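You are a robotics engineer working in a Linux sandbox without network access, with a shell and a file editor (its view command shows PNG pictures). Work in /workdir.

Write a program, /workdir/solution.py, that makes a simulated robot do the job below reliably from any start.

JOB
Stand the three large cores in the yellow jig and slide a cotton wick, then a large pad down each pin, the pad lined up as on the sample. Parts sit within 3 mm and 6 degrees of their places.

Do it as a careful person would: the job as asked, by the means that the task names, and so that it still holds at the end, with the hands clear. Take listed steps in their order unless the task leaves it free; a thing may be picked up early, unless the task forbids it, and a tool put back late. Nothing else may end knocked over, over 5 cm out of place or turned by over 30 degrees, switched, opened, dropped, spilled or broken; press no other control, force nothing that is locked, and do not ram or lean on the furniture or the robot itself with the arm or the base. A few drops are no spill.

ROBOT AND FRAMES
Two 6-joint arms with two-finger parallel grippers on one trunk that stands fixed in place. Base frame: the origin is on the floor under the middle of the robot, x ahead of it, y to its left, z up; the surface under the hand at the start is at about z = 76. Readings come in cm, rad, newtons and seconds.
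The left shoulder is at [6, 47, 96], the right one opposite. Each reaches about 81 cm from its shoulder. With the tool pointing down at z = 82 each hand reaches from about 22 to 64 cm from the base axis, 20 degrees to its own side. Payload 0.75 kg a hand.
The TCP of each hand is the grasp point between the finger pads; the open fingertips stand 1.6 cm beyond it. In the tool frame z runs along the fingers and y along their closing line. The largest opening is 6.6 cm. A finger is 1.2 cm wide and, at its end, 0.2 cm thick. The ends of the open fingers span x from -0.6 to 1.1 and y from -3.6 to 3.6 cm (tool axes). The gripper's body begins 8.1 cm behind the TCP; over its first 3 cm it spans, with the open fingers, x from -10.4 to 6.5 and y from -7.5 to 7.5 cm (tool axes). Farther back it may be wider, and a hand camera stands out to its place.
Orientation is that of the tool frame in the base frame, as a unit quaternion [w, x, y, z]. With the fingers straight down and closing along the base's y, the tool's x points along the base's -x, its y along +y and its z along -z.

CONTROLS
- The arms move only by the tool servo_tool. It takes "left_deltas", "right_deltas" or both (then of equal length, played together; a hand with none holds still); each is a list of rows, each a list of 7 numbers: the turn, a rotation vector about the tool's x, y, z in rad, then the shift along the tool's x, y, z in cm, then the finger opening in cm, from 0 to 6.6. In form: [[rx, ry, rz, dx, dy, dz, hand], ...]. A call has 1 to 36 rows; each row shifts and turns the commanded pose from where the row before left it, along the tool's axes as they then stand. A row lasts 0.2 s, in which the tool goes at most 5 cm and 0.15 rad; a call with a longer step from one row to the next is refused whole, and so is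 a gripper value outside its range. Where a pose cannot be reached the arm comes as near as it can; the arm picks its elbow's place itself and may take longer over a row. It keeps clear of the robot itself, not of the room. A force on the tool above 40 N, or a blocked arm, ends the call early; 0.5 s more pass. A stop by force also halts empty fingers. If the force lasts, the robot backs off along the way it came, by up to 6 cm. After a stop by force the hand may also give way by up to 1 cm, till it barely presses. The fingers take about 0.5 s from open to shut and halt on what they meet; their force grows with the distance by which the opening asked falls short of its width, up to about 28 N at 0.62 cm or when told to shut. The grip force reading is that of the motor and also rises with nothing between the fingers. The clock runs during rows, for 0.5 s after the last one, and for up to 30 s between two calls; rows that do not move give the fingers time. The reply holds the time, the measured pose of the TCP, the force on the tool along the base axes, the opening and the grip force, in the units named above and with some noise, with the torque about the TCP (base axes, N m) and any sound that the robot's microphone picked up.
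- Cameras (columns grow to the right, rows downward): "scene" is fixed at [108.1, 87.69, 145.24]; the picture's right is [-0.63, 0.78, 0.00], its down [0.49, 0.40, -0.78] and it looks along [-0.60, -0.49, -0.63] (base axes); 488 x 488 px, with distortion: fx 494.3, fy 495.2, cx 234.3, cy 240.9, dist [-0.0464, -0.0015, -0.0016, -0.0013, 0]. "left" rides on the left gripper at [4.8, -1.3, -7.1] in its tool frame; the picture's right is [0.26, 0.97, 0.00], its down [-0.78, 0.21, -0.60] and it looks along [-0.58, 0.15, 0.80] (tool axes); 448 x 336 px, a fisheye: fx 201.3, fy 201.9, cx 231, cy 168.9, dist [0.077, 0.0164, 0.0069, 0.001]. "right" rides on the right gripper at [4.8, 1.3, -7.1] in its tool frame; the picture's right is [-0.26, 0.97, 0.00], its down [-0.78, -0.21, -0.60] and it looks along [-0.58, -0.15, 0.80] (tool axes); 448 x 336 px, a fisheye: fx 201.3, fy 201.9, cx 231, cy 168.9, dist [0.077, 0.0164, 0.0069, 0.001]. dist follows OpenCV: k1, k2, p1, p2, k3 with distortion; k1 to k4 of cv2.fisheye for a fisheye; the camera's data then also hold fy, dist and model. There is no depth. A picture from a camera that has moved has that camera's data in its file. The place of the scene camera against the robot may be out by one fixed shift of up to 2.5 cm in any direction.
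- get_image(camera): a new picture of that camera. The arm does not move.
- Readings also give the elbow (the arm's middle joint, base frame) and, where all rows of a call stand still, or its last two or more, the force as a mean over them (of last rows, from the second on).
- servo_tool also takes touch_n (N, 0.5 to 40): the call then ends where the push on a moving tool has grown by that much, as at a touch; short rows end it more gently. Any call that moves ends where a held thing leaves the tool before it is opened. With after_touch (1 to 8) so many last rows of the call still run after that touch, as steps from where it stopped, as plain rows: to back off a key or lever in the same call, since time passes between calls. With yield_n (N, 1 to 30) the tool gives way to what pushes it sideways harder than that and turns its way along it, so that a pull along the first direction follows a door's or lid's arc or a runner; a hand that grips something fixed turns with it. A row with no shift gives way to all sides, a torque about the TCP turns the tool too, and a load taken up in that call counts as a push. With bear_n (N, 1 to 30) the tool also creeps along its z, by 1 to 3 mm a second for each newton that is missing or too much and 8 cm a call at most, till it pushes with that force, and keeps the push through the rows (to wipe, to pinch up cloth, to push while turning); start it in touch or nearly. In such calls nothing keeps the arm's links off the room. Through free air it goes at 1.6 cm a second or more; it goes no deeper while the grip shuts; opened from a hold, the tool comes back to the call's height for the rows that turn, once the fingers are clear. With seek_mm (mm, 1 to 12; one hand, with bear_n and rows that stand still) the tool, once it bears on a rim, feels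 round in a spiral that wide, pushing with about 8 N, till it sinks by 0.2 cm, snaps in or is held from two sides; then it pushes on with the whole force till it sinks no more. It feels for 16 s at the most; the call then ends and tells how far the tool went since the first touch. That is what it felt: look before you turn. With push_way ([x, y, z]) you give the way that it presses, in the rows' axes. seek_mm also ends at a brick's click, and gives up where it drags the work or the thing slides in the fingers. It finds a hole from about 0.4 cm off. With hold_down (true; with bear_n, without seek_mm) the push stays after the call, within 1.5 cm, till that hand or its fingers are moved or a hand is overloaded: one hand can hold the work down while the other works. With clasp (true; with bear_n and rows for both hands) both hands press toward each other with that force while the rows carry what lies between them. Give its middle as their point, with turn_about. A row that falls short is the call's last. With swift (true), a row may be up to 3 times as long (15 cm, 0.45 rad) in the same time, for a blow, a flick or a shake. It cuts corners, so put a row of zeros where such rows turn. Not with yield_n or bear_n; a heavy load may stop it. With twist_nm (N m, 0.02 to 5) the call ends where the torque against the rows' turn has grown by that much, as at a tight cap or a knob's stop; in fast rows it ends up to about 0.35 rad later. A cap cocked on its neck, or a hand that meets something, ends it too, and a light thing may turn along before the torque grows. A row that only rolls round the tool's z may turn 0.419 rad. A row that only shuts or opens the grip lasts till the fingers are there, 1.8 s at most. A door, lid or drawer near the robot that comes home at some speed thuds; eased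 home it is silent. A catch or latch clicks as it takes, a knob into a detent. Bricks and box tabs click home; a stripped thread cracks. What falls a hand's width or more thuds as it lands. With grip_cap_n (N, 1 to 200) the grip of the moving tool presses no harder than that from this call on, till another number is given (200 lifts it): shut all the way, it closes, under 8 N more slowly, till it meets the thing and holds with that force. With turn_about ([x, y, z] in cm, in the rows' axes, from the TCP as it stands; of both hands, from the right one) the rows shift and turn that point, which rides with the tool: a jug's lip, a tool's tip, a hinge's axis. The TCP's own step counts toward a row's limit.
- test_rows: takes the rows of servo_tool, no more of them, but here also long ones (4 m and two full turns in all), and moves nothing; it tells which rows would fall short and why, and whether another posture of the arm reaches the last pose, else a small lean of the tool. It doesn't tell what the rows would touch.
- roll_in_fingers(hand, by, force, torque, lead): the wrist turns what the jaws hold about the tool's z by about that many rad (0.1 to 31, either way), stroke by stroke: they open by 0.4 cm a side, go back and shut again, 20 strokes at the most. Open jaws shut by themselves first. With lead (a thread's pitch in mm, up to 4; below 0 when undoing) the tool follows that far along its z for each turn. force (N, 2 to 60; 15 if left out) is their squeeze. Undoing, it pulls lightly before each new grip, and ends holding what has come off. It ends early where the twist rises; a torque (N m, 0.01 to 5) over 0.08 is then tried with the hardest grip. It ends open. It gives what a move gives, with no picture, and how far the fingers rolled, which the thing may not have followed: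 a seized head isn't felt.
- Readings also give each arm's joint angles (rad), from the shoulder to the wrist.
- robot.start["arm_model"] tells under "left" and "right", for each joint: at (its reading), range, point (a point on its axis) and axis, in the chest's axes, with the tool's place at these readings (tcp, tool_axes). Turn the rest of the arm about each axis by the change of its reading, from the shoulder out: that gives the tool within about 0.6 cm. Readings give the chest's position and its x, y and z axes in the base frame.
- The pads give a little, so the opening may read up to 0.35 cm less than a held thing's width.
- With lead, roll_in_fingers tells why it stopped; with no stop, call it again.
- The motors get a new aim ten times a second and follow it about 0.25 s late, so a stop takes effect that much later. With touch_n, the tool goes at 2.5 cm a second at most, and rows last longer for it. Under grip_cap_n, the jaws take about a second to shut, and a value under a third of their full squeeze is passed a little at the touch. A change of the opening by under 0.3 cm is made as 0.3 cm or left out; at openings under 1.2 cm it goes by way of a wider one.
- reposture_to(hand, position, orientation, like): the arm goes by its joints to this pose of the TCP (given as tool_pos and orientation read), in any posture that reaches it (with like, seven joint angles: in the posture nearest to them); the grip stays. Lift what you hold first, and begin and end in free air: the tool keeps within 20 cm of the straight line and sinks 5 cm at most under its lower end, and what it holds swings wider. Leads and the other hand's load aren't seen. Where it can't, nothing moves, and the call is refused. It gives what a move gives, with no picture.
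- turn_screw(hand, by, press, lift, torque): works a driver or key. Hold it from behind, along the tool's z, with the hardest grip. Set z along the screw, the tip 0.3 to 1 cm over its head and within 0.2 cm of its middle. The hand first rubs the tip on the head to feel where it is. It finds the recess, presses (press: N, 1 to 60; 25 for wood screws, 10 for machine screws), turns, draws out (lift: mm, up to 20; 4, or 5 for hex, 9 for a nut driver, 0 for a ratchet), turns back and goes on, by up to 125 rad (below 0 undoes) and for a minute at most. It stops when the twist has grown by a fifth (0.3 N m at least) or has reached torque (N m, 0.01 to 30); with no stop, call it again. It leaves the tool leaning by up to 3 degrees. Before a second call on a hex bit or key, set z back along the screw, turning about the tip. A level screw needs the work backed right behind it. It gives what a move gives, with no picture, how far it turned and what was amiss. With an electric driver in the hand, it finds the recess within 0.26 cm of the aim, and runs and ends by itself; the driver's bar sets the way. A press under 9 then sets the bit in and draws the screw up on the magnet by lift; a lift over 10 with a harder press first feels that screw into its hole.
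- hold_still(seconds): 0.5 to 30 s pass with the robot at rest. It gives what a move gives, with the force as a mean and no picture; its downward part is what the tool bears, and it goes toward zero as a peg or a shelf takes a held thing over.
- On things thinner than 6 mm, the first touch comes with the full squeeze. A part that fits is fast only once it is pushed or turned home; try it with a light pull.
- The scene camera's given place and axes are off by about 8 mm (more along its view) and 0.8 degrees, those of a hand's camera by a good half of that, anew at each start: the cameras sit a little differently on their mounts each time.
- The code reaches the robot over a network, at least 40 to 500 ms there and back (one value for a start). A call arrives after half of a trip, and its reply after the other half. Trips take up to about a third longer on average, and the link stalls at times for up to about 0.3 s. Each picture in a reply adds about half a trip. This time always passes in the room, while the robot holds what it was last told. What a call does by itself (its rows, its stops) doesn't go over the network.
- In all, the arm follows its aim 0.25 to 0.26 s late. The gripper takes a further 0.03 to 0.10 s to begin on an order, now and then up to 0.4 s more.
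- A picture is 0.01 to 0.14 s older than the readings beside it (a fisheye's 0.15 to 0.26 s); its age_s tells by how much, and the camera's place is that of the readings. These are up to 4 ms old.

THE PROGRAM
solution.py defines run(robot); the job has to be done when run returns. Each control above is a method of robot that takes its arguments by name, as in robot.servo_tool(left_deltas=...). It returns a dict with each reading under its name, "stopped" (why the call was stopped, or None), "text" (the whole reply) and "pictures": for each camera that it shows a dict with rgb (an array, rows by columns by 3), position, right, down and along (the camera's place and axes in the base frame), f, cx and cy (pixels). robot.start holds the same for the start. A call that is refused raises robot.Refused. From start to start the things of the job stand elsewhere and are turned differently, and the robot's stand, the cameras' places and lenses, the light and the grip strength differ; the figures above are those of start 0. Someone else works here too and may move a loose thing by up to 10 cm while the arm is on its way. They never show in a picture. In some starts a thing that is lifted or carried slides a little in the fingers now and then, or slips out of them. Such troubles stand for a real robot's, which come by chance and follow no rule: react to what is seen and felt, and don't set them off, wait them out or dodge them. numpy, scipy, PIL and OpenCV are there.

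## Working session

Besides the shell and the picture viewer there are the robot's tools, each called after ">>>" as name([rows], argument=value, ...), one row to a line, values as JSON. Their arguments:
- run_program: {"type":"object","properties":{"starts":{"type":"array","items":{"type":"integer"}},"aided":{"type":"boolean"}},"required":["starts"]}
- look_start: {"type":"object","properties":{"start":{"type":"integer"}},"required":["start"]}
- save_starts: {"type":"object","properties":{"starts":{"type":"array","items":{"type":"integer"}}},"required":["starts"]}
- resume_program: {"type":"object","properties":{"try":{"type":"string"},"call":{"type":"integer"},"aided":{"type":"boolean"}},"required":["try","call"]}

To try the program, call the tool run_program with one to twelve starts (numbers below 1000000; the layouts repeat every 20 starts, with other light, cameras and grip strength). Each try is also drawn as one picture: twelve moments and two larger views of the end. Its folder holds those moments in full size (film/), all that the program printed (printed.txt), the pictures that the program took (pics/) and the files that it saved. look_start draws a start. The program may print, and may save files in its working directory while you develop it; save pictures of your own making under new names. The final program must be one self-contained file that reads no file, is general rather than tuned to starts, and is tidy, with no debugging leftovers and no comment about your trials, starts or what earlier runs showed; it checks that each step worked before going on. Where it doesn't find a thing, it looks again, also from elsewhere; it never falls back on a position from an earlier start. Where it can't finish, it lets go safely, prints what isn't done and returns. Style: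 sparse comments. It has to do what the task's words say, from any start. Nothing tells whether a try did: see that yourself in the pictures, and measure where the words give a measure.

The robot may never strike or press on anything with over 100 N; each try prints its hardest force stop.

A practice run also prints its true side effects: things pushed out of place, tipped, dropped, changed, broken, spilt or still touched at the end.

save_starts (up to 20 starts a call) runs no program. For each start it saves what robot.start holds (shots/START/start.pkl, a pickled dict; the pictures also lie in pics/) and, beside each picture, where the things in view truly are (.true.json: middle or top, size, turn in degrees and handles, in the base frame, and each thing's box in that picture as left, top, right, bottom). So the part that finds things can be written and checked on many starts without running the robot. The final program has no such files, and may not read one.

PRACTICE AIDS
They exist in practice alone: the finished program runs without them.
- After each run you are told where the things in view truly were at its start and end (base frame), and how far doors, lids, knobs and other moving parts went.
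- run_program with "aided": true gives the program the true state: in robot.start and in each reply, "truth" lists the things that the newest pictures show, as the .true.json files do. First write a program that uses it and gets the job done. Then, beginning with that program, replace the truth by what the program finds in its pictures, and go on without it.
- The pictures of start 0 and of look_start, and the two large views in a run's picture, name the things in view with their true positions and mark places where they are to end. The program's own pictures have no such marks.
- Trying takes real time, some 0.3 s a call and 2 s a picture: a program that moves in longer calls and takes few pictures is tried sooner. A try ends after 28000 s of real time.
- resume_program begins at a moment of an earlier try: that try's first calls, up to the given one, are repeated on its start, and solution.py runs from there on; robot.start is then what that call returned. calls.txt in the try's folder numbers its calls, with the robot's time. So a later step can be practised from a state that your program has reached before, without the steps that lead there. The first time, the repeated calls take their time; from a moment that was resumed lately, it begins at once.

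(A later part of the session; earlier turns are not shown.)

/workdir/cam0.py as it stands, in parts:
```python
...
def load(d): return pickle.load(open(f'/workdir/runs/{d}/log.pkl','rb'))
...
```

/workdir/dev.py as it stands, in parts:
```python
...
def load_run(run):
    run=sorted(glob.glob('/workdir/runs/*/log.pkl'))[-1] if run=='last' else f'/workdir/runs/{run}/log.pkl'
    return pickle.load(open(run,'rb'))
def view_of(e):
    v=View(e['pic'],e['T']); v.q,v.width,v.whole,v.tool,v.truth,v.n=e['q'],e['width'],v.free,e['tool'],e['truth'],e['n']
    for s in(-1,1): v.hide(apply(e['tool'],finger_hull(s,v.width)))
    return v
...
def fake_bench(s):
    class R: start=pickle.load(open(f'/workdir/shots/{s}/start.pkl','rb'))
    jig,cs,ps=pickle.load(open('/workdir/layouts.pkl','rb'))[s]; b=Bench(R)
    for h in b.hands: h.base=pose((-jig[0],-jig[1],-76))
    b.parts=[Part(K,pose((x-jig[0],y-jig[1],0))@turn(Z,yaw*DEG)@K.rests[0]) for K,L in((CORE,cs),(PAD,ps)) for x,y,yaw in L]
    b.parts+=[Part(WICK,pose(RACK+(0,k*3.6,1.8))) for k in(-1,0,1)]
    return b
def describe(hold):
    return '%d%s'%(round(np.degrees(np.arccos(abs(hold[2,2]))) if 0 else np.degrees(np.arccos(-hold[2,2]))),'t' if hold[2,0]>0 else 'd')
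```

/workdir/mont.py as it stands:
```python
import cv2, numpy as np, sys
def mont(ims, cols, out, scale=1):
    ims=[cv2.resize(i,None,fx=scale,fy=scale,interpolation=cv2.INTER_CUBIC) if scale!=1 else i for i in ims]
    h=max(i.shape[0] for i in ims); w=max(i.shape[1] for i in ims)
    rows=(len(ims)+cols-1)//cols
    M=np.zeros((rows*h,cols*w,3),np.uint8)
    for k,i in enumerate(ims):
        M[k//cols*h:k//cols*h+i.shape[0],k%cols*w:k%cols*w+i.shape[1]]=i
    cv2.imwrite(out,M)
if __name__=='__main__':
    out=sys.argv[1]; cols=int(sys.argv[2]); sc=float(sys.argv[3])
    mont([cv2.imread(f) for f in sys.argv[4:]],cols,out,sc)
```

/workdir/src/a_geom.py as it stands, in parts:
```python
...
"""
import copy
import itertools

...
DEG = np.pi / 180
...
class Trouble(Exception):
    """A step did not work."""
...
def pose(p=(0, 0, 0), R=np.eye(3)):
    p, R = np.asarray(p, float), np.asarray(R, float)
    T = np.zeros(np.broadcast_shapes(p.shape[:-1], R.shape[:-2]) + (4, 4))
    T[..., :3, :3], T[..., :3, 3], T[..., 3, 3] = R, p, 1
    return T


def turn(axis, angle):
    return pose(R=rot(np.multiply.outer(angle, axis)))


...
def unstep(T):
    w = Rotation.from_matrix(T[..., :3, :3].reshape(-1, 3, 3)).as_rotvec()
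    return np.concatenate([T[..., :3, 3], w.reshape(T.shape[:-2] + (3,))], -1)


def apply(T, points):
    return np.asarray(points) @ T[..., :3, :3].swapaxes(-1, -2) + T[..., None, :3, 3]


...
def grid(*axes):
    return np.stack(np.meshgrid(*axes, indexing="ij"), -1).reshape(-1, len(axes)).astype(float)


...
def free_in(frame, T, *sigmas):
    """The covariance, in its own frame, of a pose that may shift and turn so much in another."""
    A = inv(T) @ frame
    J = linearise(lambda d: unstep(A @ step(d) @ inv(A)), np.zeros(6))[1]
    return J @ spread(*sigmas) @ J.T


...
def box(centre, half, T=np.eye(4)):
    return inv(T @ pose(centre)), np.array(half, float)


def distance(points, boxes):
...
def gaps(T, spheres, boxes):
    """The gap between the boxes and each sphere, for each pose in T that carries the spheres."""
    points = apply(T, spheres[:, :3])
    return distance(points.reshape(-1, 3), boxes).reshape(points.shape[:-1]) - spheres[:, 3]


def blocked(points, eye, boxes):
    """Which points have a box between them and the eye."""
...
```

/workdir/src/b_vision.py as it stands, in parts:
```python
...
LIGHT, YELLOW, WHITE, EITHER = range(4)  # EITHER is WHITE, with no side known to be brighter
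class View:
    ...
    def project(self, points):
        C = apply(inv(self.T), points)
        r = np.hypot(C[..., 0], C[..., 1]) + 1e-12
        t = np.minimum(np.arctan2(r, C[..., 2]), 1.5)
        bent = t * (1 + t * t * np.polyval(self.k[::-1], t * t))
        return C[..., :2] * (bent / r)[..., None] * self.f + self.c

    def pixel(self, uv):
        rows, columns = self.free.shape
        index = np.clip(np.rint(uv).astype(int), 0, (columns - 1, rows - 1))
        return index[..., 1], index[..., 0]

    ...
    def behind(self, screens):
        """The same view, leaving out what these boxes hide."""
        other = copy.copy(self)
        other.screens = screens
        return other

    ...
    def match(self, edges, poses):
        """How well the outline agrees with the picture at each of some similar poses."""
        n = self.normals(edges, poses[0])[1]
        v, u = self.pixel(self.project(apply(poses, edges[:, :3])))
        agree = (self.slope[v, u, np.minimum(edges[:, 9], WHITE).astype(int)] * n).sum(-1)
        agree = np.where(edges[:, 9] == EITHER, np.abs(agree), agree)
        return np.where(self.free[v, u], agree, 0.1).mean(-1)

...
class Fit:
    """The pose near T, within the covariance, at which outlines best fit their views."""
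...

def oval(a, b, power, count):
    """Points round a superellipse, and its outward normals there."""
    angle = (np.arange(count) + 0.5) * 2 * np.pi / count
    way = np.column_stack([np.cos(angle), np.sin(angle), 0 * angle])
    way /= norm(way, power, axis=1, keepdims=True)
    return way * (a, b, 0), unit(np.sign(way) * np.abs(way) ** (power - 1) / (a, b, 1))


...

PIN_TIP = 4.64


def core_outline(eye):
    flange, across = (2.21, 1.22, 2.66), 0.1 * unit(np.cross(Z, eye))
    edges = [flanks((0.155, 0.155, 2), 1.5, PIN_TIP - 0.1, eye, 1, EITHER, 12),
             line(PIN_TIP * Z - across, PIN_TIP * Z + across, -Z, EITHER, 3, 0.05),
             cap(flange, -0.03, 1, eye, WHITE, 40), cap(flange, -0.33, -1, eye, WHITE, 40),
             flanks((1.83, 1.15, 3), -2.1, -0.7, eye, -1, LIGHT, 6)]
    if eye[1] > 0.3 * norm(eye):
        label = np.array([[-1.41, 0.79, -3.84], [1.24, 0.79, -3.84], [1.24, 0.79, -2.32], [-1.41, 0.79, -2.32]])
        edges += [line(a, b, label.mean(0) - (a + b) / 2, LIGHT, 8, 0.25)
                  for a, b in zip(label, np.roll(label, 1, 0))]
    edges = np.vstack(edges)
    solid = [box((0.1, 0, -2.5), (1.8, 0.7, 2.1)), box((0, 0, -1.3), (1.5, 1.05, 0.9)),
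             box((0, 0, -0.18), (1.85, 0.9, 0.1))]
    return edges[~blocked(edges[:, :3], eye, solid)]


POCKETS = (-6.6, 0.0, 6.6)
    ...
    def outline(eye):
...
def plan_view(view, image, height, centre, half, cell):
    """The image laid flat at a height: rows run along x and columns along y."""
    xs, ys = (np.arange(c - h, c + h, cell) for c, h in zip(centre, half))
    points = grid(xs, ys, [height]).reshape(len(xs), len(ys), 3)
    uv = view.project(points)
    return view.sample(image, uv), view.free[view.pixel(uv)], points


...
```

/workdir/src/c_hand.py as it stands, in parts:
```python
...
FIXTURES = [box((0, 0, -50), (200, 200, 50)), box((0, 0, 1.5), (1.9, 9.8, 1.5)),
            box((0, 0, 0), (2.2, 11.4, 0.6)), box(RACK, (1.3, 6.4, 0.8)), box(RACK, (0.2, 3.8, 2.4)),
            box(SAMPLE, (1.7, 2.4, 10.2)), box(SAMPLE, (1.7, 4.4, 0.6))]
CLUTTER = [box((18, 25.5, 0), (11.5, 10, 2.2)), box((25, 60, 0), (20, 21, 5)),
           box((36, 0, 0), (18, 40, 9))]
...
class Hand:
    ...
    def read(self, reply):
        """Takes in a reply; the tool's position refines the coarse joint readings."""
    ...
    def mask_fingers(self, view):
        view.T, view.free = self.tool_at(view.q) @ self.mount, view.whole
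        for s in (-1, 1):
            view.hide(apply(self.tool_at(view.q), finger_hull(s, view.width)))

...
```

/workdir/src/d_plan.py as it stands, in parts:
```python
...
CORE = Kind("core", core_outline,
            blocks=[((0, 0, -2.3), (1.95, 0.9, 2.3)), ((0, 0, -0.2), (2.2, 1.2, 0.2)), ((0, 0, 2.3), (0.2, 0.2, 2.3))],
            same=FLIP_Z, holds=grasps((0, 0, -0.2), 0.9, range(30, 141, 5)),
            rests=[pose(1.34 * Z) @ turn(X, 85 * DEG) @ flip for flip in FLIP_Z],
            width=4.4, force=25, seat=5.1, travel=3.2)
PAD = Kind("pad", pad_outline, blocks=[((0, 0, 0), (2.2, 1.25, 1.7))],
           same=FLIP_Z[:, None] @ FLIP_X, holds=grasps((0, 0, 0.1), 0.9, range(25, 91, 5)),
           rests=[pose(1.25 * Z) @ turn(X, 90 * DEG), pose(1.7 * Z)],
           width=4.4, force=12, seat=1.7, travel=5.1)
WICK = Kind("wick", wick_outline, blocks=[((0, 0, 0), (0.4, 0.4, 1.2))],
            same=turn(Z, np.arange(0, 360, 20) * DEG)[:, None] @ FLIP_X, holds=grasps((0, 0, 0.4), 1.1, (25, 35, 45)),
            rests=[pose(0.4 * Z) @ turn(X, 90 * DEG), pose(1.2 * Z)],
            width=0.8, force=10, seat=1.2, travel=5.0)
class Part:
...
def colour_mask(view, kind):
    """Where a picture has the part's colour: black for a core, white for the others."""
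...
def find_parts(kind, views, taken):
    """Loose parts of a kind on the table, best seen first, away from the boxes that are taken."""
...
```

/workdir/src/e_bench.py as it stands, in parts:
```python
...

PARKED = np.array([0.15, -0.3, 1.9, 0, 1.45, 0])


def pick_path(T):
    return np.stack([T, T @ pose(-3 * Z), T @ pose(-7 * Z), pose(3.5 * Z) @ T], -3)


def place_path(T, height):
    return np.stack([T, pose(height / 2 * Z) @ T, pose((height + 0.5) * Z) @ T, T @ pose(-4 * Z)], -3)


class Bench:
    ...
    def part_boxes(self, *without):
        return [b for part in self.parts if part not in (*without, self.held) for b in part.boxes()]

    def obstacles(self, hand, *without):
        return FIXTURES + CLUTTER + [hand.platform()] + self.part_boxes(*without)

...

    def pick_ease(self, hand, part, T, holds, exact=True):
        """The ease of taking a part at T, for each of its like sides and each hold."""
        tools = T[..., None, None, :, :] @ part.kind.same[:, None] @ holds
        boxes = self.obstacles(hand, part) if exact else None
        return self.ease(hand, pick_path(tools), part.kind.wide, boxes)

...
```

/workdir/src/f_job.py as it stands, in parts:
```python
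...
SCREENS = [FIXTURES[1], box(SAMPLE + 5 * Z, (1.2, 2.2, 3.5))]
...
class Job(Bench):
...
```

View /workdir/v/a.png

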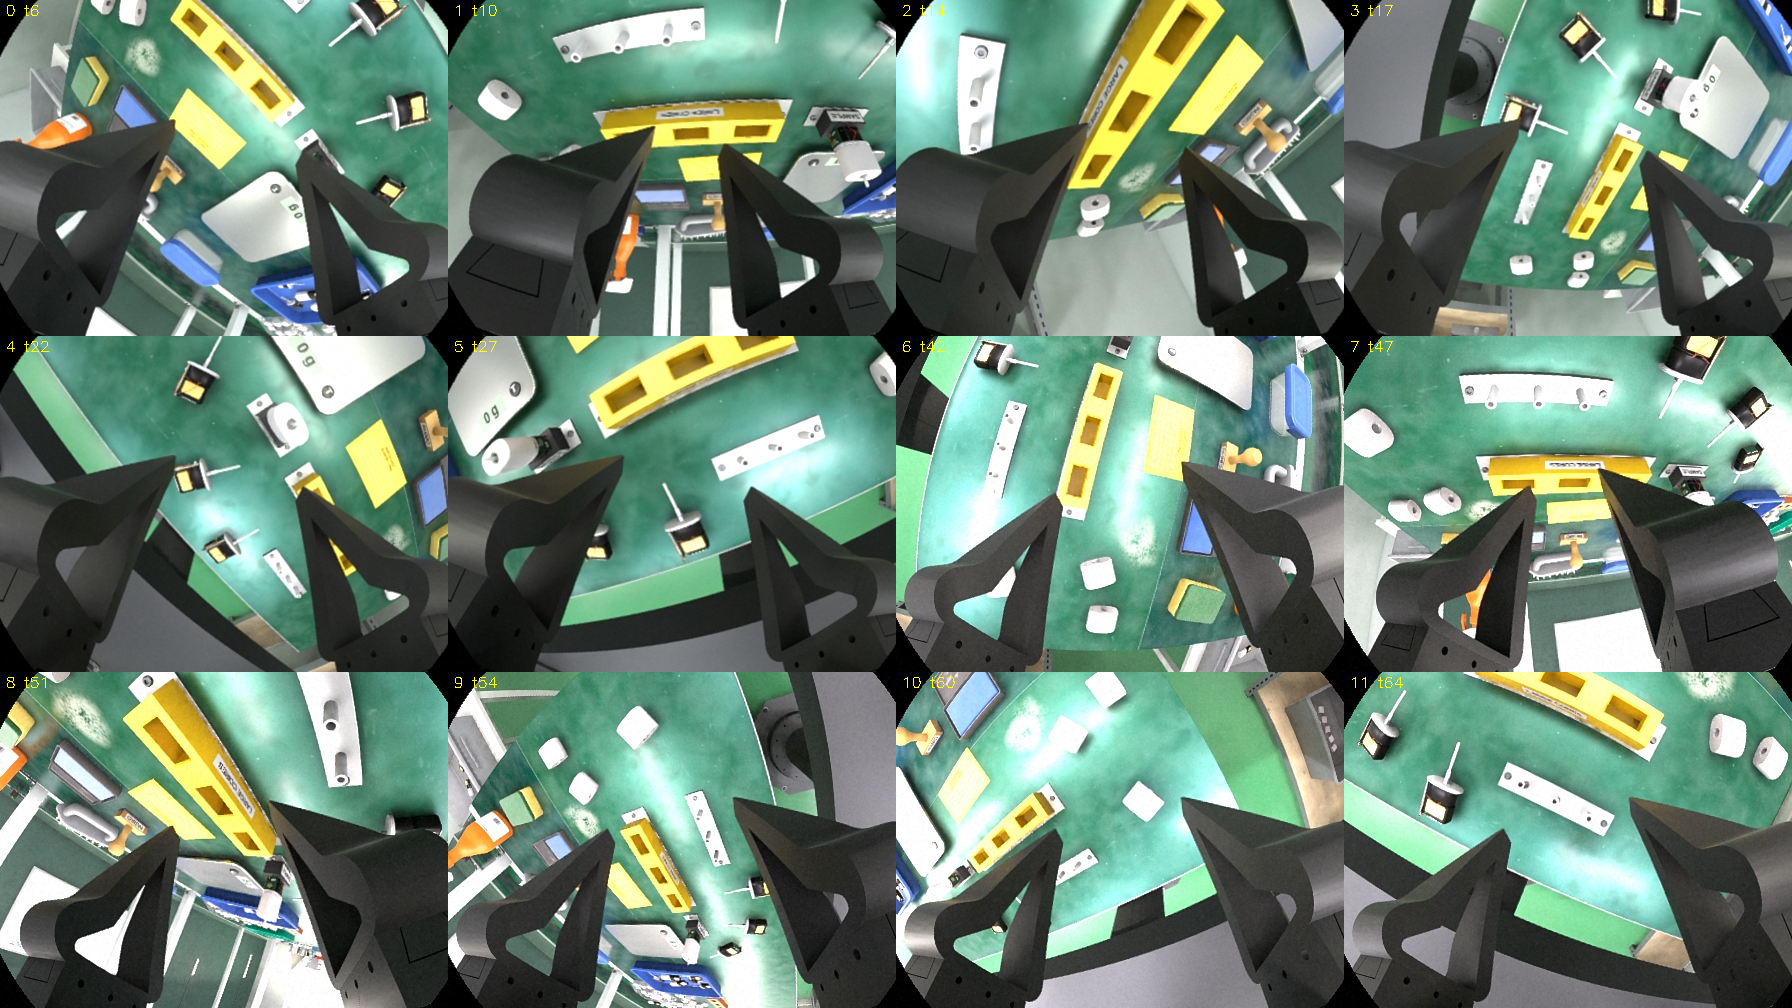

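```bash
cd /workdir && export OMP_NUM_THREADS=1 && cat >> dev.py <<'E'
def load_states(run):
    run=sorted(glob.glob('/workdir/runs/*/states.pkl'))[-1] if run=='last' else f'/workdir/runs/{run}/states.pkl'
    return pickle.load(open(run,'rb'))
def fake_job(state):
    class R: start=pickle.load(open('/workdir/shots/0/start.pkl','rb'))
    job=Job(R); kinds={k.name:k for k in(CORE,WICK,PAD)}
    for h,s in zip(job.hands,state['hands']):
        s=dict(s); h.drive.__dict__.update(s.pop('drive')); h.__dict__.update(s)
    for name,T,placed,i in state['parts']:
        p=Part(kinds[name],T); p.placed=placed; job.parts.append(p)
        if i is not None: job.stacks[i][p.kind]=p
    return job
def survey_views(run):
    L=[e for e in load_run(run) if e['k']=='pic']; S=load_states(run); job=fake_job(S[min(S)]); vs=[]
    for e in L[:12]:
        v=view_of(e); job.hands[e['hand']=='right'].mask_fingers(v); vs.append(v)
    return job,vs,S[min(S)]['origin']
def note(**k): pass
def checkpoint(j): pass
def delta(A,B):
    d=unstep(inv(A)@B); return np.r_[(A[:3,:3]@d[:3]).round(2),(A[:3,:3]@d[3:]/DEG).round(1)]
def against(*a): return None
E
cat > t.py <<'E'
exec(open('dev.py').read())
job,vs,O=survey_views('010_start8')
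_id=identify
def identify(kind,views,spot):
    t=time.time(); r=_id(kind,views,spot); print(spot,[(round(m,2),T[:2,3].round(1)) for m,T in r],round(time.time()-t,1)); return r
find_parts(CORE,[v.behind(SCREENS) for v in vs],FIXTURES[1:])
mont([np.dstack([colour_mask(v,CORE)*200]*3).astype(np.uint8) for v in vs],4,'v/a.png',.7)
E
python3 t.py
```

```text
[-4.75 28.25  0.  ] [(np.float64(0.91), array([-2.7, 29.7])), (np.float64(0.89), array([-2.7, 29.6]))] 1.5
[11.75  3.75  0.  ] [(np.float64(0.31), array([13.2,  2.8]))] 1.4
[ 19.5 -19.5   0. ] [(np.float64(0.39), array([ 22.6, -20.1])), (np.float64(0.44), array([ 20.9, -20.2]))] 1.4
[9.25 5.75 0.  ] [(np.float64(0.3), array([11. ,  5.4]))] 1.4
[11.75  0.5   0.  ] [(np.float64(0.29), array([11.7, -1.4]))] 1.4
[11.75  7.75  0.  ] [(np.float64(0.27), array([13.1,  7.3])), (np.float64(0.32), array([12.9,  6.7]))] 1.5
[-13.25  19.25   0.  ] [(np.float64(0.95), array([-10.6,  18.4])), (np.float64(0.87), array([-10.7,  18.4]))] 1.6
[-22.   -25.75   0.  ] [(np.float64(0.31), array([-21.5, -25.2])), (np.float64(0.35), array([-21.6, -25.2]))] 1.1
[9.   2.25 0.  ] [(np.float64(0.3), array([11.5,  4.1]))] 1.5
[16.75 36.75  0.  ] [(np.float64(0.33), array([16.6, 36.1])), (np.float64(0.28), array([16.4, 33.9]))] 1.5
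[-23.   -28.75   0.  ] [(np.float64(0.28), array([-21.6, -25.2])), (np.float64(0.33), array([-25.2, -24.6]))] 1.1
[22.5  36.75  0.  ] [(np.float64(0.31), array([25.5, 34. ]))] 1.6
[ 19.   -22.75   0.  ] [(np.float64(0.33), array([ 21. , -20.2])), (np.float64(0.37), array([ 19.4, -21.2]))] 1.6
[-15.75 -31.5    0.  ] [(np.float64(0.27), array([-12. , -31.9])), (np.float64(0.32), array([-12.1, -32.1]))] 0.5
```

View /workdir/v/a.png

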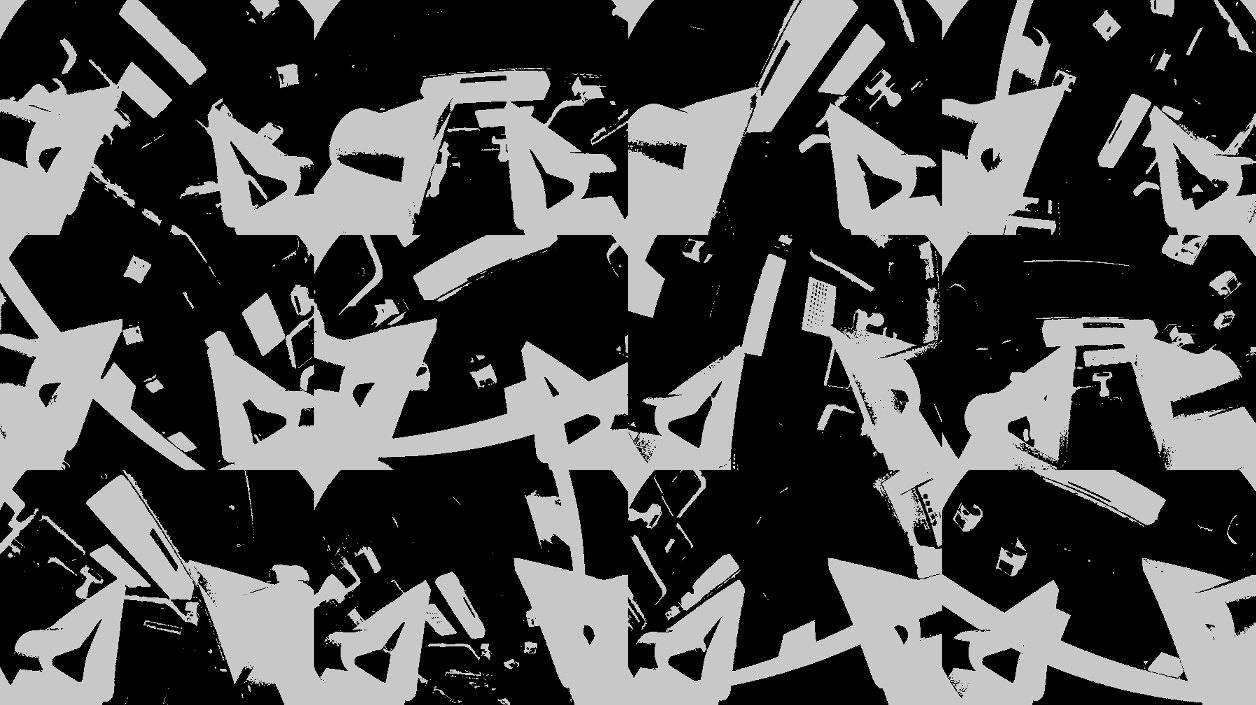

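```bash
cd /workdir && export OMP_NUM_THREADS=1 && cat > src/d_plan.py <<'E'

# ---------------------------------------------------------------- parts

FLIP_Z, FLIP_X = turn(Z, np.array([0, np.pi])), turn(X, np.array([0, np.pi]))


class Grip:
    """Tool poses on a part that close along a frame's x and lean from its z, the camera on either side."""

    def __init__(self, width, frame, depth, angles):
        leaning = frame @ turn(X, -np.array(angles) * DEG) @ pose(R=np.column_stack([Y, X, -Z]))
        self.holds = (leaning[:, None] @ FLIP_Z @ pose((-0.3, 0, -depth))).reshape(-1, 4, 4)
        self.width, self.opening = width, width + 1.3


class Kind:
    """A sort of part. Its z runs along the pin or the bore; all grips but the first only shift it."""

    def __init__(self, name, outline, blocks, same, grips, rests, force, seat, travel):
        self.name, self.outline, self.blocks, self.same = name, outline, blocks, same.reshape(-1, 4, 4)
        self.grips, self.rests, self.force, self.seat, self.travel = grips, np.array(rests), force, seat, travel
        self.spheres = np.vstack([grid(*(np.linspace(c - h, c + h, int(h * 1.5) + 2)
                                         for c, h in zip(*block)), [0]) for block in blocks])


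CORE = Kind("core", core_outline, same=FLIP_Z, force=25, seat=5.2, travel=3.2,
            blocks=[((0, 0, -2.3), (1.95, 0.9, 2.3)), ((0, 0, -0.2), (2.2, 1.2, 0.2)),
                    ((0, 0, 2.3), (0.2, 0.2, 2.3))],
            grips=[Grip(4.4, pose(-0.2 * Z), 0.9, range(30, 141, 5)),
                   Grip(3.8, pose(-3.2 * Z), 1.0, range(50, 141, 10))],
            rests=[pose(1.25 * Z) @ turn(X, 85 * DEG) @ flip for flip in FLIP_Z])
PAD = Kind("pad", pad_outline, same=FLIP_Z[:, None] @ FLIP_X, force=12, seat=1.7, travel=5.1,
           blocks=[((0, 0, 0), (2.2, 1.25, 1.7))],
           grips=[Grip(4.4, pose(0.1 * Z), 0.9, range(25, 91, 5)),
                  Grip(3.4, turn(X, 90 * DEG) @ turn(Z, 90 * DEG), 0.9, range(0, 51, 10))],
           rests=[pose(1.25 * Z) @ turn(X, 90 * DEG), pose(1.7 * Z)])
WICK = Kind("wick", wick_outline, same=turn(Z, np.arange(0, 360, 20) * DEG)[:, None] @ FLIP_X,
            force=10, seat=1.2, travel=5.0, blocks=[((0, 0, 0), (0.4, 0.4, 1.2))],
            grips=[Grip(0.8, pose(0.4 * Z), 1.1, (25, 35, 45))],
            rests=[pose(0.4 * Z) @ turn(X, 90 * DEG), pose(1.2 * Z)])


class Part:
    def __init__(self, kind, T):
        self.kind, self.T, self.placed = kind, T, False

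    def boxes(self, grow=0.0):
        return [box(centre, np.add(half, grow), self.T) for centre, half in self.kind.blocks]


def on_table(T, shift, swing):
    """The covariance of a part that is free to slide and turn on the table."""
    return free_in(pose(T[:3, 3]), T, shift, shift, 0.1, 0.035, 0.035, swing)


def colour_mask(view, kind):
    """Where a picture has the part's colours: black and amber for a core, white for the others."""
    low, high = view.rgb.min(2), view.rgb.max(2)
    table = np.median(high[view.free & (view.rgb[..., 1] > 1.4 * view.rgb[..., 0] + 8)])
    if kind is CORE:
        return (high < 0.55 * table) | (view.planes[..., YELLOW] > 0.12 * high + 6)
    return (low > 0.75 * high) & (high > 0.8 * table)


def find_parts(kind, views, taken, wanted):
    """Up to so many loose parts of a kind on the table, away from the boxes that are taken."""
    size, cell = (5 if kind is WICK else 11), 0.25
    share, seen = 0, 0
    for view in views:
        mask = colour_mask(view, kind).astype(np.float32)
        flat, free, points = plan_view(view, mask, 1.3 * kind.rests[0][2, 3], (1, 6), (21.5, 39), cell)
        eye = view.T[:3, 3] - points
        weight = free * (eye[..., 2] / norm(eye, axis=-1)) ** 3 / norm(eye, axis=-1) ** 2
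        share, seen = share + flat * weight, seen + weight
    bare = distance(points.reshape(-1, 3), taken).reshape(share.shape) > 0.3
    share = bare * share / (seen + 1e-5)
    blob = cv2.blur(share, (size, size)) - cv2.blur(share, (3 * size, 3 * size))
    found = []
    for _ in range(16):
        at = np.unravel_index(blob.argmax(), blob.shape)
        if blob[at] < 0.15 or sum(merit > 0.85 for merit, _ in found) >= wanted:
            break
        log('   spot', points[at][:2], round(blob[at], 2))  #D
        blob[norm(points - points[at], axis=-1) < 0.28 * size] = 0
        fits, found = found + identify(kind, views, points[at] * (1, 1, 0)), []
        for merit, T in sorted(fits, key=lambda fit: -fit[0]):
            if merit > 0.66 and all(norm(T[:3, 3] - other[:3, 3]) > 0.25 * size for _, other in found):
                found.append((merit, T))
    return found[:wanted]


def best_views(views, spot):
    """The few pictures that show a place best."""
    around = spot * (1, 1, 0) + grid((-2, 0, 2), (-2, 0, 2), [max(spot[2], 1.5)])
    views = [view for view in views if view.free[view.pixel(view.project(around))].mean() > 0.7]
    return sorted(views, key=lambda view: norm(view.T[:3, 3] - spot) ** 2 / view.T[2, 3])[:3]


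def identify(kind, views, spot):
    """Tries a part in each way it can rest near a spot; gives how well each does, and its pose."""
    views = best_views(views, spot)
    if not views:
        return []
    shifts = np.arange(-5, 5.1) * (0.15 if kind is WICK else 0.3)
    shifts = pose(spot + grid(shifts, shifts, [0])[np.roll(np.arange(121), -60)])
    middle = pose((0, 0, 2.4 if kind is CORE else 0))
    results = []
    for rest in kind.rests:
        tried = []
        for yaw in np.arange(0, 360 if kind is CORE else 180, 12) * DEG:
            poses = shifts @ turn(Z, yaw) @ pose((rest @ middle)[:3, 3] * (1, 1, 0)) @ rest
            merit = sum(view.match(kind.outline((inv(poses[0]) @ view.T)[:3, 3])[::2], poses) for view in views)
            tried.append((merit.max() / len(views), poses[merit.argmax()]))
        merit, T = max(tried, key=lambda entry: entry[0])
        if merit > 0.25:
            fit = Fit([(view, kind.outline) for view in views], T, on_table(T, 0.4, 0.15), (4, 3, 3, 2, 2))
            results.append((fit.support, fit.T))
    return results
E
python3 - <<'E'
p='/workdir/src/b_vision.py'; s=open(p).read()
s=s.replace("def oval(a, b, power, count):","@functools.lru_cache(None)\ndef oval(a, b, power, count):")
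s=s.replace("""PIN_TIP = 4.64
""","""PIN_TIP = 4.64
CORE_SOLID = [box((0.1, 0, -2.5), (1.8, 0.7, 2.1)), box((0, 0, -1.3), (1.5, 1.05, 0.9)),
              box((0, 0, -0.18), (1.85, 0.9, 0.1))]
""")
s=s.replace("""    solid = [box((0.1, 0, -2.5), (1.8, 0.7, 2.1)), box((0, 0, -1.3), (1.5, 1.05, 0.9)),
             box((0, 0, -0.18), (1.85, 0.9, 0.1))]
    return edges[~blocked(edges[:, :3], eye, solid)]""","""    return edges[~blocked(edges[:, :3], eye, CORE_SOLID)]""")
open(p,'w').write(s)
p='/workdir/src/a_geom.py'; s=open(p).read()
s=s.replace("import copy\n","import collections\nimport copy\nimport functools\n")
open(p,'w').write(s)

p='/workdir/src/e_bench.py'; s=open(p).read()
i=s.index("    def pick_ease(")
s=s[:i]+'''    def pick_ease(self, hand, part, tools, grip, exact=True):
        return self.ease(hand, pick_path(tools), grip.opening, self.obstacles(hand, part) if exact else None)

    def place_ease(self, hand, part, tools, grip, height, exact=True):
        boxes = self.obstacles(hand, part) if exact else None
        return self.ease(hand, place_path(tools, height), grip.opening, boxes)

    def plan(self, parts, goals):
        """The best next move: straight to a goal, or to a stopover on the table for a new grip."""
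        kind = parts[0].kind
        grip = kind.grips[0]
        holds = kind.same[:, None] @ grip.holds
        takes = np.array([[self.pick_ease(hand, part, part.T @ holds, grip) for part in parts]
                          for hand in self.hands])[:, :, None]
        puts = np.array([[self.place_ease(hand, parts[0], goal @ holds, grip, kind.travel).max(0)
                          for goal in goals] for hand in self.hands])
        direct = weakest(takes, puts[:, None, :, None])
        h, p, g, side, k = np.unravel_index(direct.argmax(), direct.shape)
        best = (direct.max(), Move(self.hands[h], parts[p], grip, holds[side, k], g, None))
        if best[0] < 0.5:
            g = puts.max((0, 2)).argmax()
            for part in sorted(parts, key=lambda part: norm(part.T[:3, 3] - goals[g][:3, 3])):
                ease, move = self.plan_stopover(part, self.ways_to_take(part), puts[:, g])
                if 0.6 * ease > best[0]:
                    best = (0.6 * ease, move)
                if ease > 0.5:
                    break
        if best[0] < 0:
            raise Trouble(f"no way was found to handle a {kind.name}")
        return best[1]

    def ways_to_take(self, part):
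        """For each hand and grip, some of the holds that can be had, and their ease."""
        ways = []
        for hand, grip in itertools.product(self.hands, part.kind.grips):
            holds = (part.kind.same[:, None] @ grip.holds).reshape(-1, 4, 4)
            ease = self.pick_ease(hand, part, part.T @ holds, grip)
            able = np.flatnonzero(ease > 0)
            able = able[::len(able) // 12 + 1]
            if len(able):
                ways.append((hand, grip, holds[able], ease[able] * (1 if grip is part.kind.grips[0] else 0.7)))
        return ways

    def free_places(self, part):
        """Poses on the bare table for a part, resting as nearly as may be the way it is now."""
        kind = part.kind
        rests = (kind.rests[:, None] @ kind.same).reshape(-1, 4, 4)
        rest = rests[(rests[:, 2, :3] @ part.T[2, :3]).argmax()]
        x, y, yaw = grid(np.arange(-16, 4, 3), np.arange(-27, 36, 3), np.arange(0, 360, 20) * DEG).T
        places = pose(np.column_stack([x, y, 0 * x])) @ turn(Z, yaw) @ rest
        spheres = kind.spheres[::3]
        room = gaps(places, spheres, FIXTURES[1:] + CLUTTER + self.part_boxes(part)).min(1)
        edge = (apply(places, spheres[:, :3])[..., :2] - (-19, -31)).min((1, 2))
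        return places[(room > 2) & (edge > 0)]

    def plan_stopover(self, part, ways, puts):
        """The best place to lay a part down, so that a hand can take it in a hold that puts allows."""
        if not ways:
            return -np.inf, None
        main, places = part.kind.grips[0], self.free_places(part)
        moves = [(hand, part, grip, hold) for hand, grip, holds, _ in ways for hold in holds]

        def rate(places, exact):
            there = np.hstack([np.minimum(self.place_ease(hand, part, places[:, None] @ holds, grip, 2.5, exact), ease)
                               for hand, grip, holds, ease in ways])
            again = places[:, None, None] @ part.kind.same[:, None]
            onward = [np.minimum(self.pick_ease(hand, part, again @ main.holds[put > 0], main, exact), put[put > 0])
                      .max((1, 2), initial=-np.inf) for hand, put in zip(self.hands, puts)]
            carry = norm(places[:, :3, 3] - part.T[:3, 3], axis=1)
            return weakest(there.max(1), np.max(onward, 0)) - 0.003 * carry, there.argmax(1)

        rough = rate(places, False)[0]
        order = [i for i in np.argsort(-rough) if rough[i] > 0]
        best = (-np.inf, None)
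        for first in range(0, min(len(order), 300), 10):
            some = places[order[first:first + 10]]
            ease, way = rate(some, True)
            k = ease.argmax()
            if ease[k] > best[0]:
                best = (ease[k], Move(*moves[way[k]], None, some[k]))
            if best[0] > 0.8 * rough[order[first]]:
                break
        return best
'''
s=s.replace('''PARKED = np.array([0.15, -0.3, 1.9, 0, 1.45, 0])
''','''PARKED = np.array([0.15, -0.3, 1.9, 0, 1.45, 0])
Move = collections.namedtuple("Move", "hand part grip hold goal stopover")


def weakest(a, b):
    return np.minimum(a, b) + 0.1 * (a + b)
''')
open(p,'w').write(s)
E
cat > tplan.py <<'E'
exec(open('dev.py').read())
for s in map(int,sys.argv[1:]):
    b=fake_bench(s); out=[]; t0=time.time()
    for kind in(CORE,WICK,PAD):
        goals=[pose((0,y,5.2+(0 if kind is CORE else kind.seat)))@turn(Z,90*DEG) for y in POCKETS]
        for it in range(8):
            parts=[p for p in b.parts if p.kind is kind and not p.placed]
            if not goals: break
            try: h,p,grip,hold,g,S=b.plan(parts,goals)
            except Trouble as e: out.append('FAIL'); break
            e=b.pick_ease(h,p,(p.T@hold)[None],grip)[0]
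            if S is None:
                e2=b.place_ease(h,p,goals[g]@kind.same@hold,grip,kind.travel).max()
                p.T=goals.pop(g); p.placed=True; out.append('%s%s%.1f/%.1f'%(h.name[0].upper(),describe(hold),e,e2))
            else: p.T=S; out.append('(%s%s%s%.1f %d,%d)'%(h.name[0],'*'*kind.grips.index(grip),describe(hold),e,S[0,3],S[1,3]))
        out.append('|')
    print(s,*out,'%.0fs'%(time.time()-t0),flush=True)
E
cat > t.py <<'E'
exec(open('dev.py').read())
job,vs,O=survey_views('010_start8')
log=print
vs=[v.behind(SCREENS) for v in vs]
t=time.time()
r=find_parts(CORE,vs,FIXTURES[1:],3); print([(round(m,2),T[:2,3]) for m,T in r],time.time()-t)
r=find_parts(PAD,vs,FIXTURES[1:]+[b for m,T in r for b in Part(CORE,T).boxes()],3); print([(round(m,2),T[:2,3]) for m,T in r],time.time()-t)
E
python3 t.py; (python3 tplan.py 4 9 10 0 1 2 3 5 6 7 > o1.txt &  python3 tplan.py 15 18 8 11 12 13 14 16 17 19 > o2.txt; wait); cat o1.txt o2.txt
```

```text
   spot [-4.75 28.25] 0.72
   spot [-13.25  19.25] 0.69
   spot [ 19.25 -22.5 ] 0.56
   spot [-16.   7.] 0.56
[(np.float64(0.93), array([-10.642,  18.43 ])), (np.float64(0.93), array([-2.711, 29.681])), (np.float64(0.88), array([-13.988,   7.442]))] 6.056966066360474
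   spot [ -8. -22.] 0.69
   spot [-11.25 -31.  ] 0.65
   spot [  8.25 -26.  ] 0.63
   spot [-10.5   0.5] 0.6
   spot [  4.75 -18.  ] 0.57
[(np.float64(0.99), array([  7.568, -25.529])), (np.float64(0.94), array([ -7.452, -21.666])), (np.float64(0.9), array([  5.47 , -18.117]))] 9.173892974853516
4 L55d0.7/1.0 (l95d0.8 -10,6) R55t0.9/0.9 (l95d1.0 -13,9) R45t0.9/0.9 | L25d1.0/1.0 R25d1.0/1.0 R25d1.0/1.0 | R60d1.0/1.0 R65t0.7/0.4 (r*90d1.0 -16,3) L125d1.0/0.9 | 17s
9 L65d1.0/0.7 (l*80d1.0 -16,6) R50t0.9/0.9 (l95d0.9 -10,18) L40t1.0/0.9 | L25d1.0/1.0 L25d1.0/1.0 R25d1.0/1.0 | R40t1.0/1.0 R55t1.0/0.4 (r85t1.0 -16,-12) L115d0.8/0.8 | 14s
10 L60d0.5/0.9 (l95d1.0 -16,9) R55d1.0/1.0 (l90d0.8 -16,12) R50d0.8/0.8 | L25d1.0/1.0 R25d1.0/1.0 R25d1.0/1.0 | R60d1.0/1.0 (r*90t1.0 -7,6) L70d1.0/0.9 (r*90t0.8 2,-18) R45t0.9/0.9 | 20s
0 L70d0.4/0.6 (l95d1.0 -10,9) R50t0.6/1.0 (l95t1.0 -10,9) R55d0.5/0.6 | R25d1.0/1.0 R35d1.0/1.0 L25t0.9/0.9 | R60t1.0/1.0 L125d1.0/0.9 R45t0.7/0.6 | 8s
1 L60d0.9/0.8 (l100d1.0 -16,9) R55t0.8/0.9 (l75t1.0 -16,12) R50d0.8/0.8 | L25d1.0/1.0 R25d1.0/1.0 R25d1.0/1.0 | R40t1.0/1.0 L110t1.0/0.9 R120d0.8/0.8 | 10s
2 (r90d0.9 -7,-15) R45t1.0/1.0 (l95d1.0 -13,15) R55d1.0/1.0 (l85d1.0 -13,15) R55d1.0/1.0 | R25d1.0/1.0 R25t1.0/1.0 R25t1.0/1.0 | R55d1.0/1.0 R40t0.9/1.0 R60d0.8/0.9 | 11s
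3 L55d0.9/1.0 (l85t1.0 -16,9) R55d1.0/1.0 (l85t1.0 -13,9) R45t0.9/0.9 | L25d1.0/1.0 R25d1.0/1.0 R25d1.0/1.0 | R60d1.0/1.0 R135d1.0/0.9 (r120t1.0 -13,6) L40t1.0/0.9 | 16s
5 L55t0.6/0.9 L55d0.5/1.0 (l85t1.0 -13,18) L40t1.0/1.0 | L25d1.0/1.0 L25d1.0/1.0 L25d1.0/1.0 | R140d1.0/0.9 (r90d1.0 -16,-15) L45t1.0/1.0 (r75d1.0 -16,-15) L55t1.0/0.9 | 16s
6 (l75t1.0 -10,9) R55t0.9/0.9 (l85t1.0 -16,12) R55d0.8/1.0 (l90d1.0 -4,30) L35t1.0/1.0 | L25t1.0/1.0 L25d1.0/1.0 R25d1.0/1.0 | R50t1.0/1.0 R60d0.9/0.9 R50t0.7/0.5 | 13s
7 L45t1.0/0.6 (r120d1.0 -16,-12) R50t1.0/1.0 (l75t1.0 -10,12) R50d0.9/1.0 | R25d1.0/1.0 R25d1.0/1.0 R25d1.0/1.0 | R70d1.0/1.0 R70d1.0/0.9 R45t1.0/0.7 | 9s
15 L60d1.0/1.0 (l*90d1.0 -10,9) L45t1.0/1.0 (l95d1.0 -10,18) L50d0.9/0.5 | L35d1.0/1.0 L25d1.0/1.0 L35d1.0/0.9 | L120d0.4/1.0 (r50t0.9 -16,-15) L120d0.9/0.9 (r*90d0.3 2,-18) R55t0.9/0.3 | 26s
18 (l75d1.0 -10,6) R55t0.9/0.9 (l85t1.0 -16,12) R55d0.9/1.0 (l65t1.0 -10,27) L35t1.0/1.0 | L25t1.0/1.0 L25d1.0/1.0 R25d1.0/1.0 | R140d1.0/1.0 (r*90t1.0 -16,3) L140d1.0/1.0 (r80t0.7 2,-18) R55t1.0/0.9 | 22s
8 L45t1.0/1.0 L55t0.8/0.6 (l95d1.0 -16,12) R55d0.9/1.0 | L25t1.0/1.0 L25d1.0/1.0 R25d1.0/1.0 | R40t1.0/1.0 R55t1.0/0.9 R130d0.9/0.5 | 8s
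11 L60d1.0/1.0 L50t0.8/0.9 (l95d0.8 -13,6) R45t0.7/0.9 | L25d1.0/1.0 L25d1.0/1.0 R25d1.0/1.0 | R125t1.0/1.0 L85d0.7/0.8 R135d0.5/0.4 | 7s
12 L55d0.9/1.0 (l85t1.0 -16,12) R55d0.9/1.0 (l95d1.0 -16,12) R55d0.9/1.0 | L25t1.0/1.0 L25d1.0/1.0 R25d1.0/1.0 | R45t1.0/1.0 R55t1.0/0.9 R130d0.9/0.5 | 9s
13 L50d1.0/1.0 L45t0.9/1.0 (l75t1.0 -10,9) R50t0.7/1.0 | L25d1.0/1.0 L25d1.0/1.0 L35d1.0/1.0 | R140d1.0/1.0 R125t0.8/0.6 (r95d1.0 -16,-15) L120t0.8/0.9 | 11s
14 L55d1.0/1.0 L55t0.8/0.8 (l85d1.0 -16,6) R50t0.9/0.9 | L25d1.0/1.0 L25d1.0/1.0 R25d1.0/1.0 | R40t1.0/1.0 R50t0.5/0.4 (r70d1.0 -16,-12) L115d0.8/0.8 | 12s
16 L55t0.5/0.6 (l95d1.0 -16,12) R55d0.9/1.0 (l85d1.0 -1,30) L35t1.0/1.0 | L25t1.0/1.0 L25d1.0/1.0 R25d1.0/1.0 | R45t1.0/1.0 (r105d0.9 -10,6) R120t0.9/0.9 (r90t1.0 -16,3) L125d1.0/0.9 | 20s
17 L70d0.7/0.9 (l95d1.0 -16,6) R40t0.7/0.7 (l*90d1.0 -4,30) L50d1.0/0.7 | L25d1.0/1.0 R35d1.0/1.0 L35t0.9/1.0 | R65d0.9/0.7 (r95t1.0 -16,-6) L130d0.9/1.0 (r105t1.0 -16,-6) L130d0.9/0.7 | 18s
19 L50t1.0/1.0 L55t0.5/0.6 (l95t1.0 -16,6) R40t0.7/0.7 | L25d1.0/1.0 R35d1.0/1.0 L35t0.9/1.0 | R130d1.0/0.8 L60t0.8/1.0 (r75d1.0 -16,-6) L50t0.9/0.7 | 11s
```

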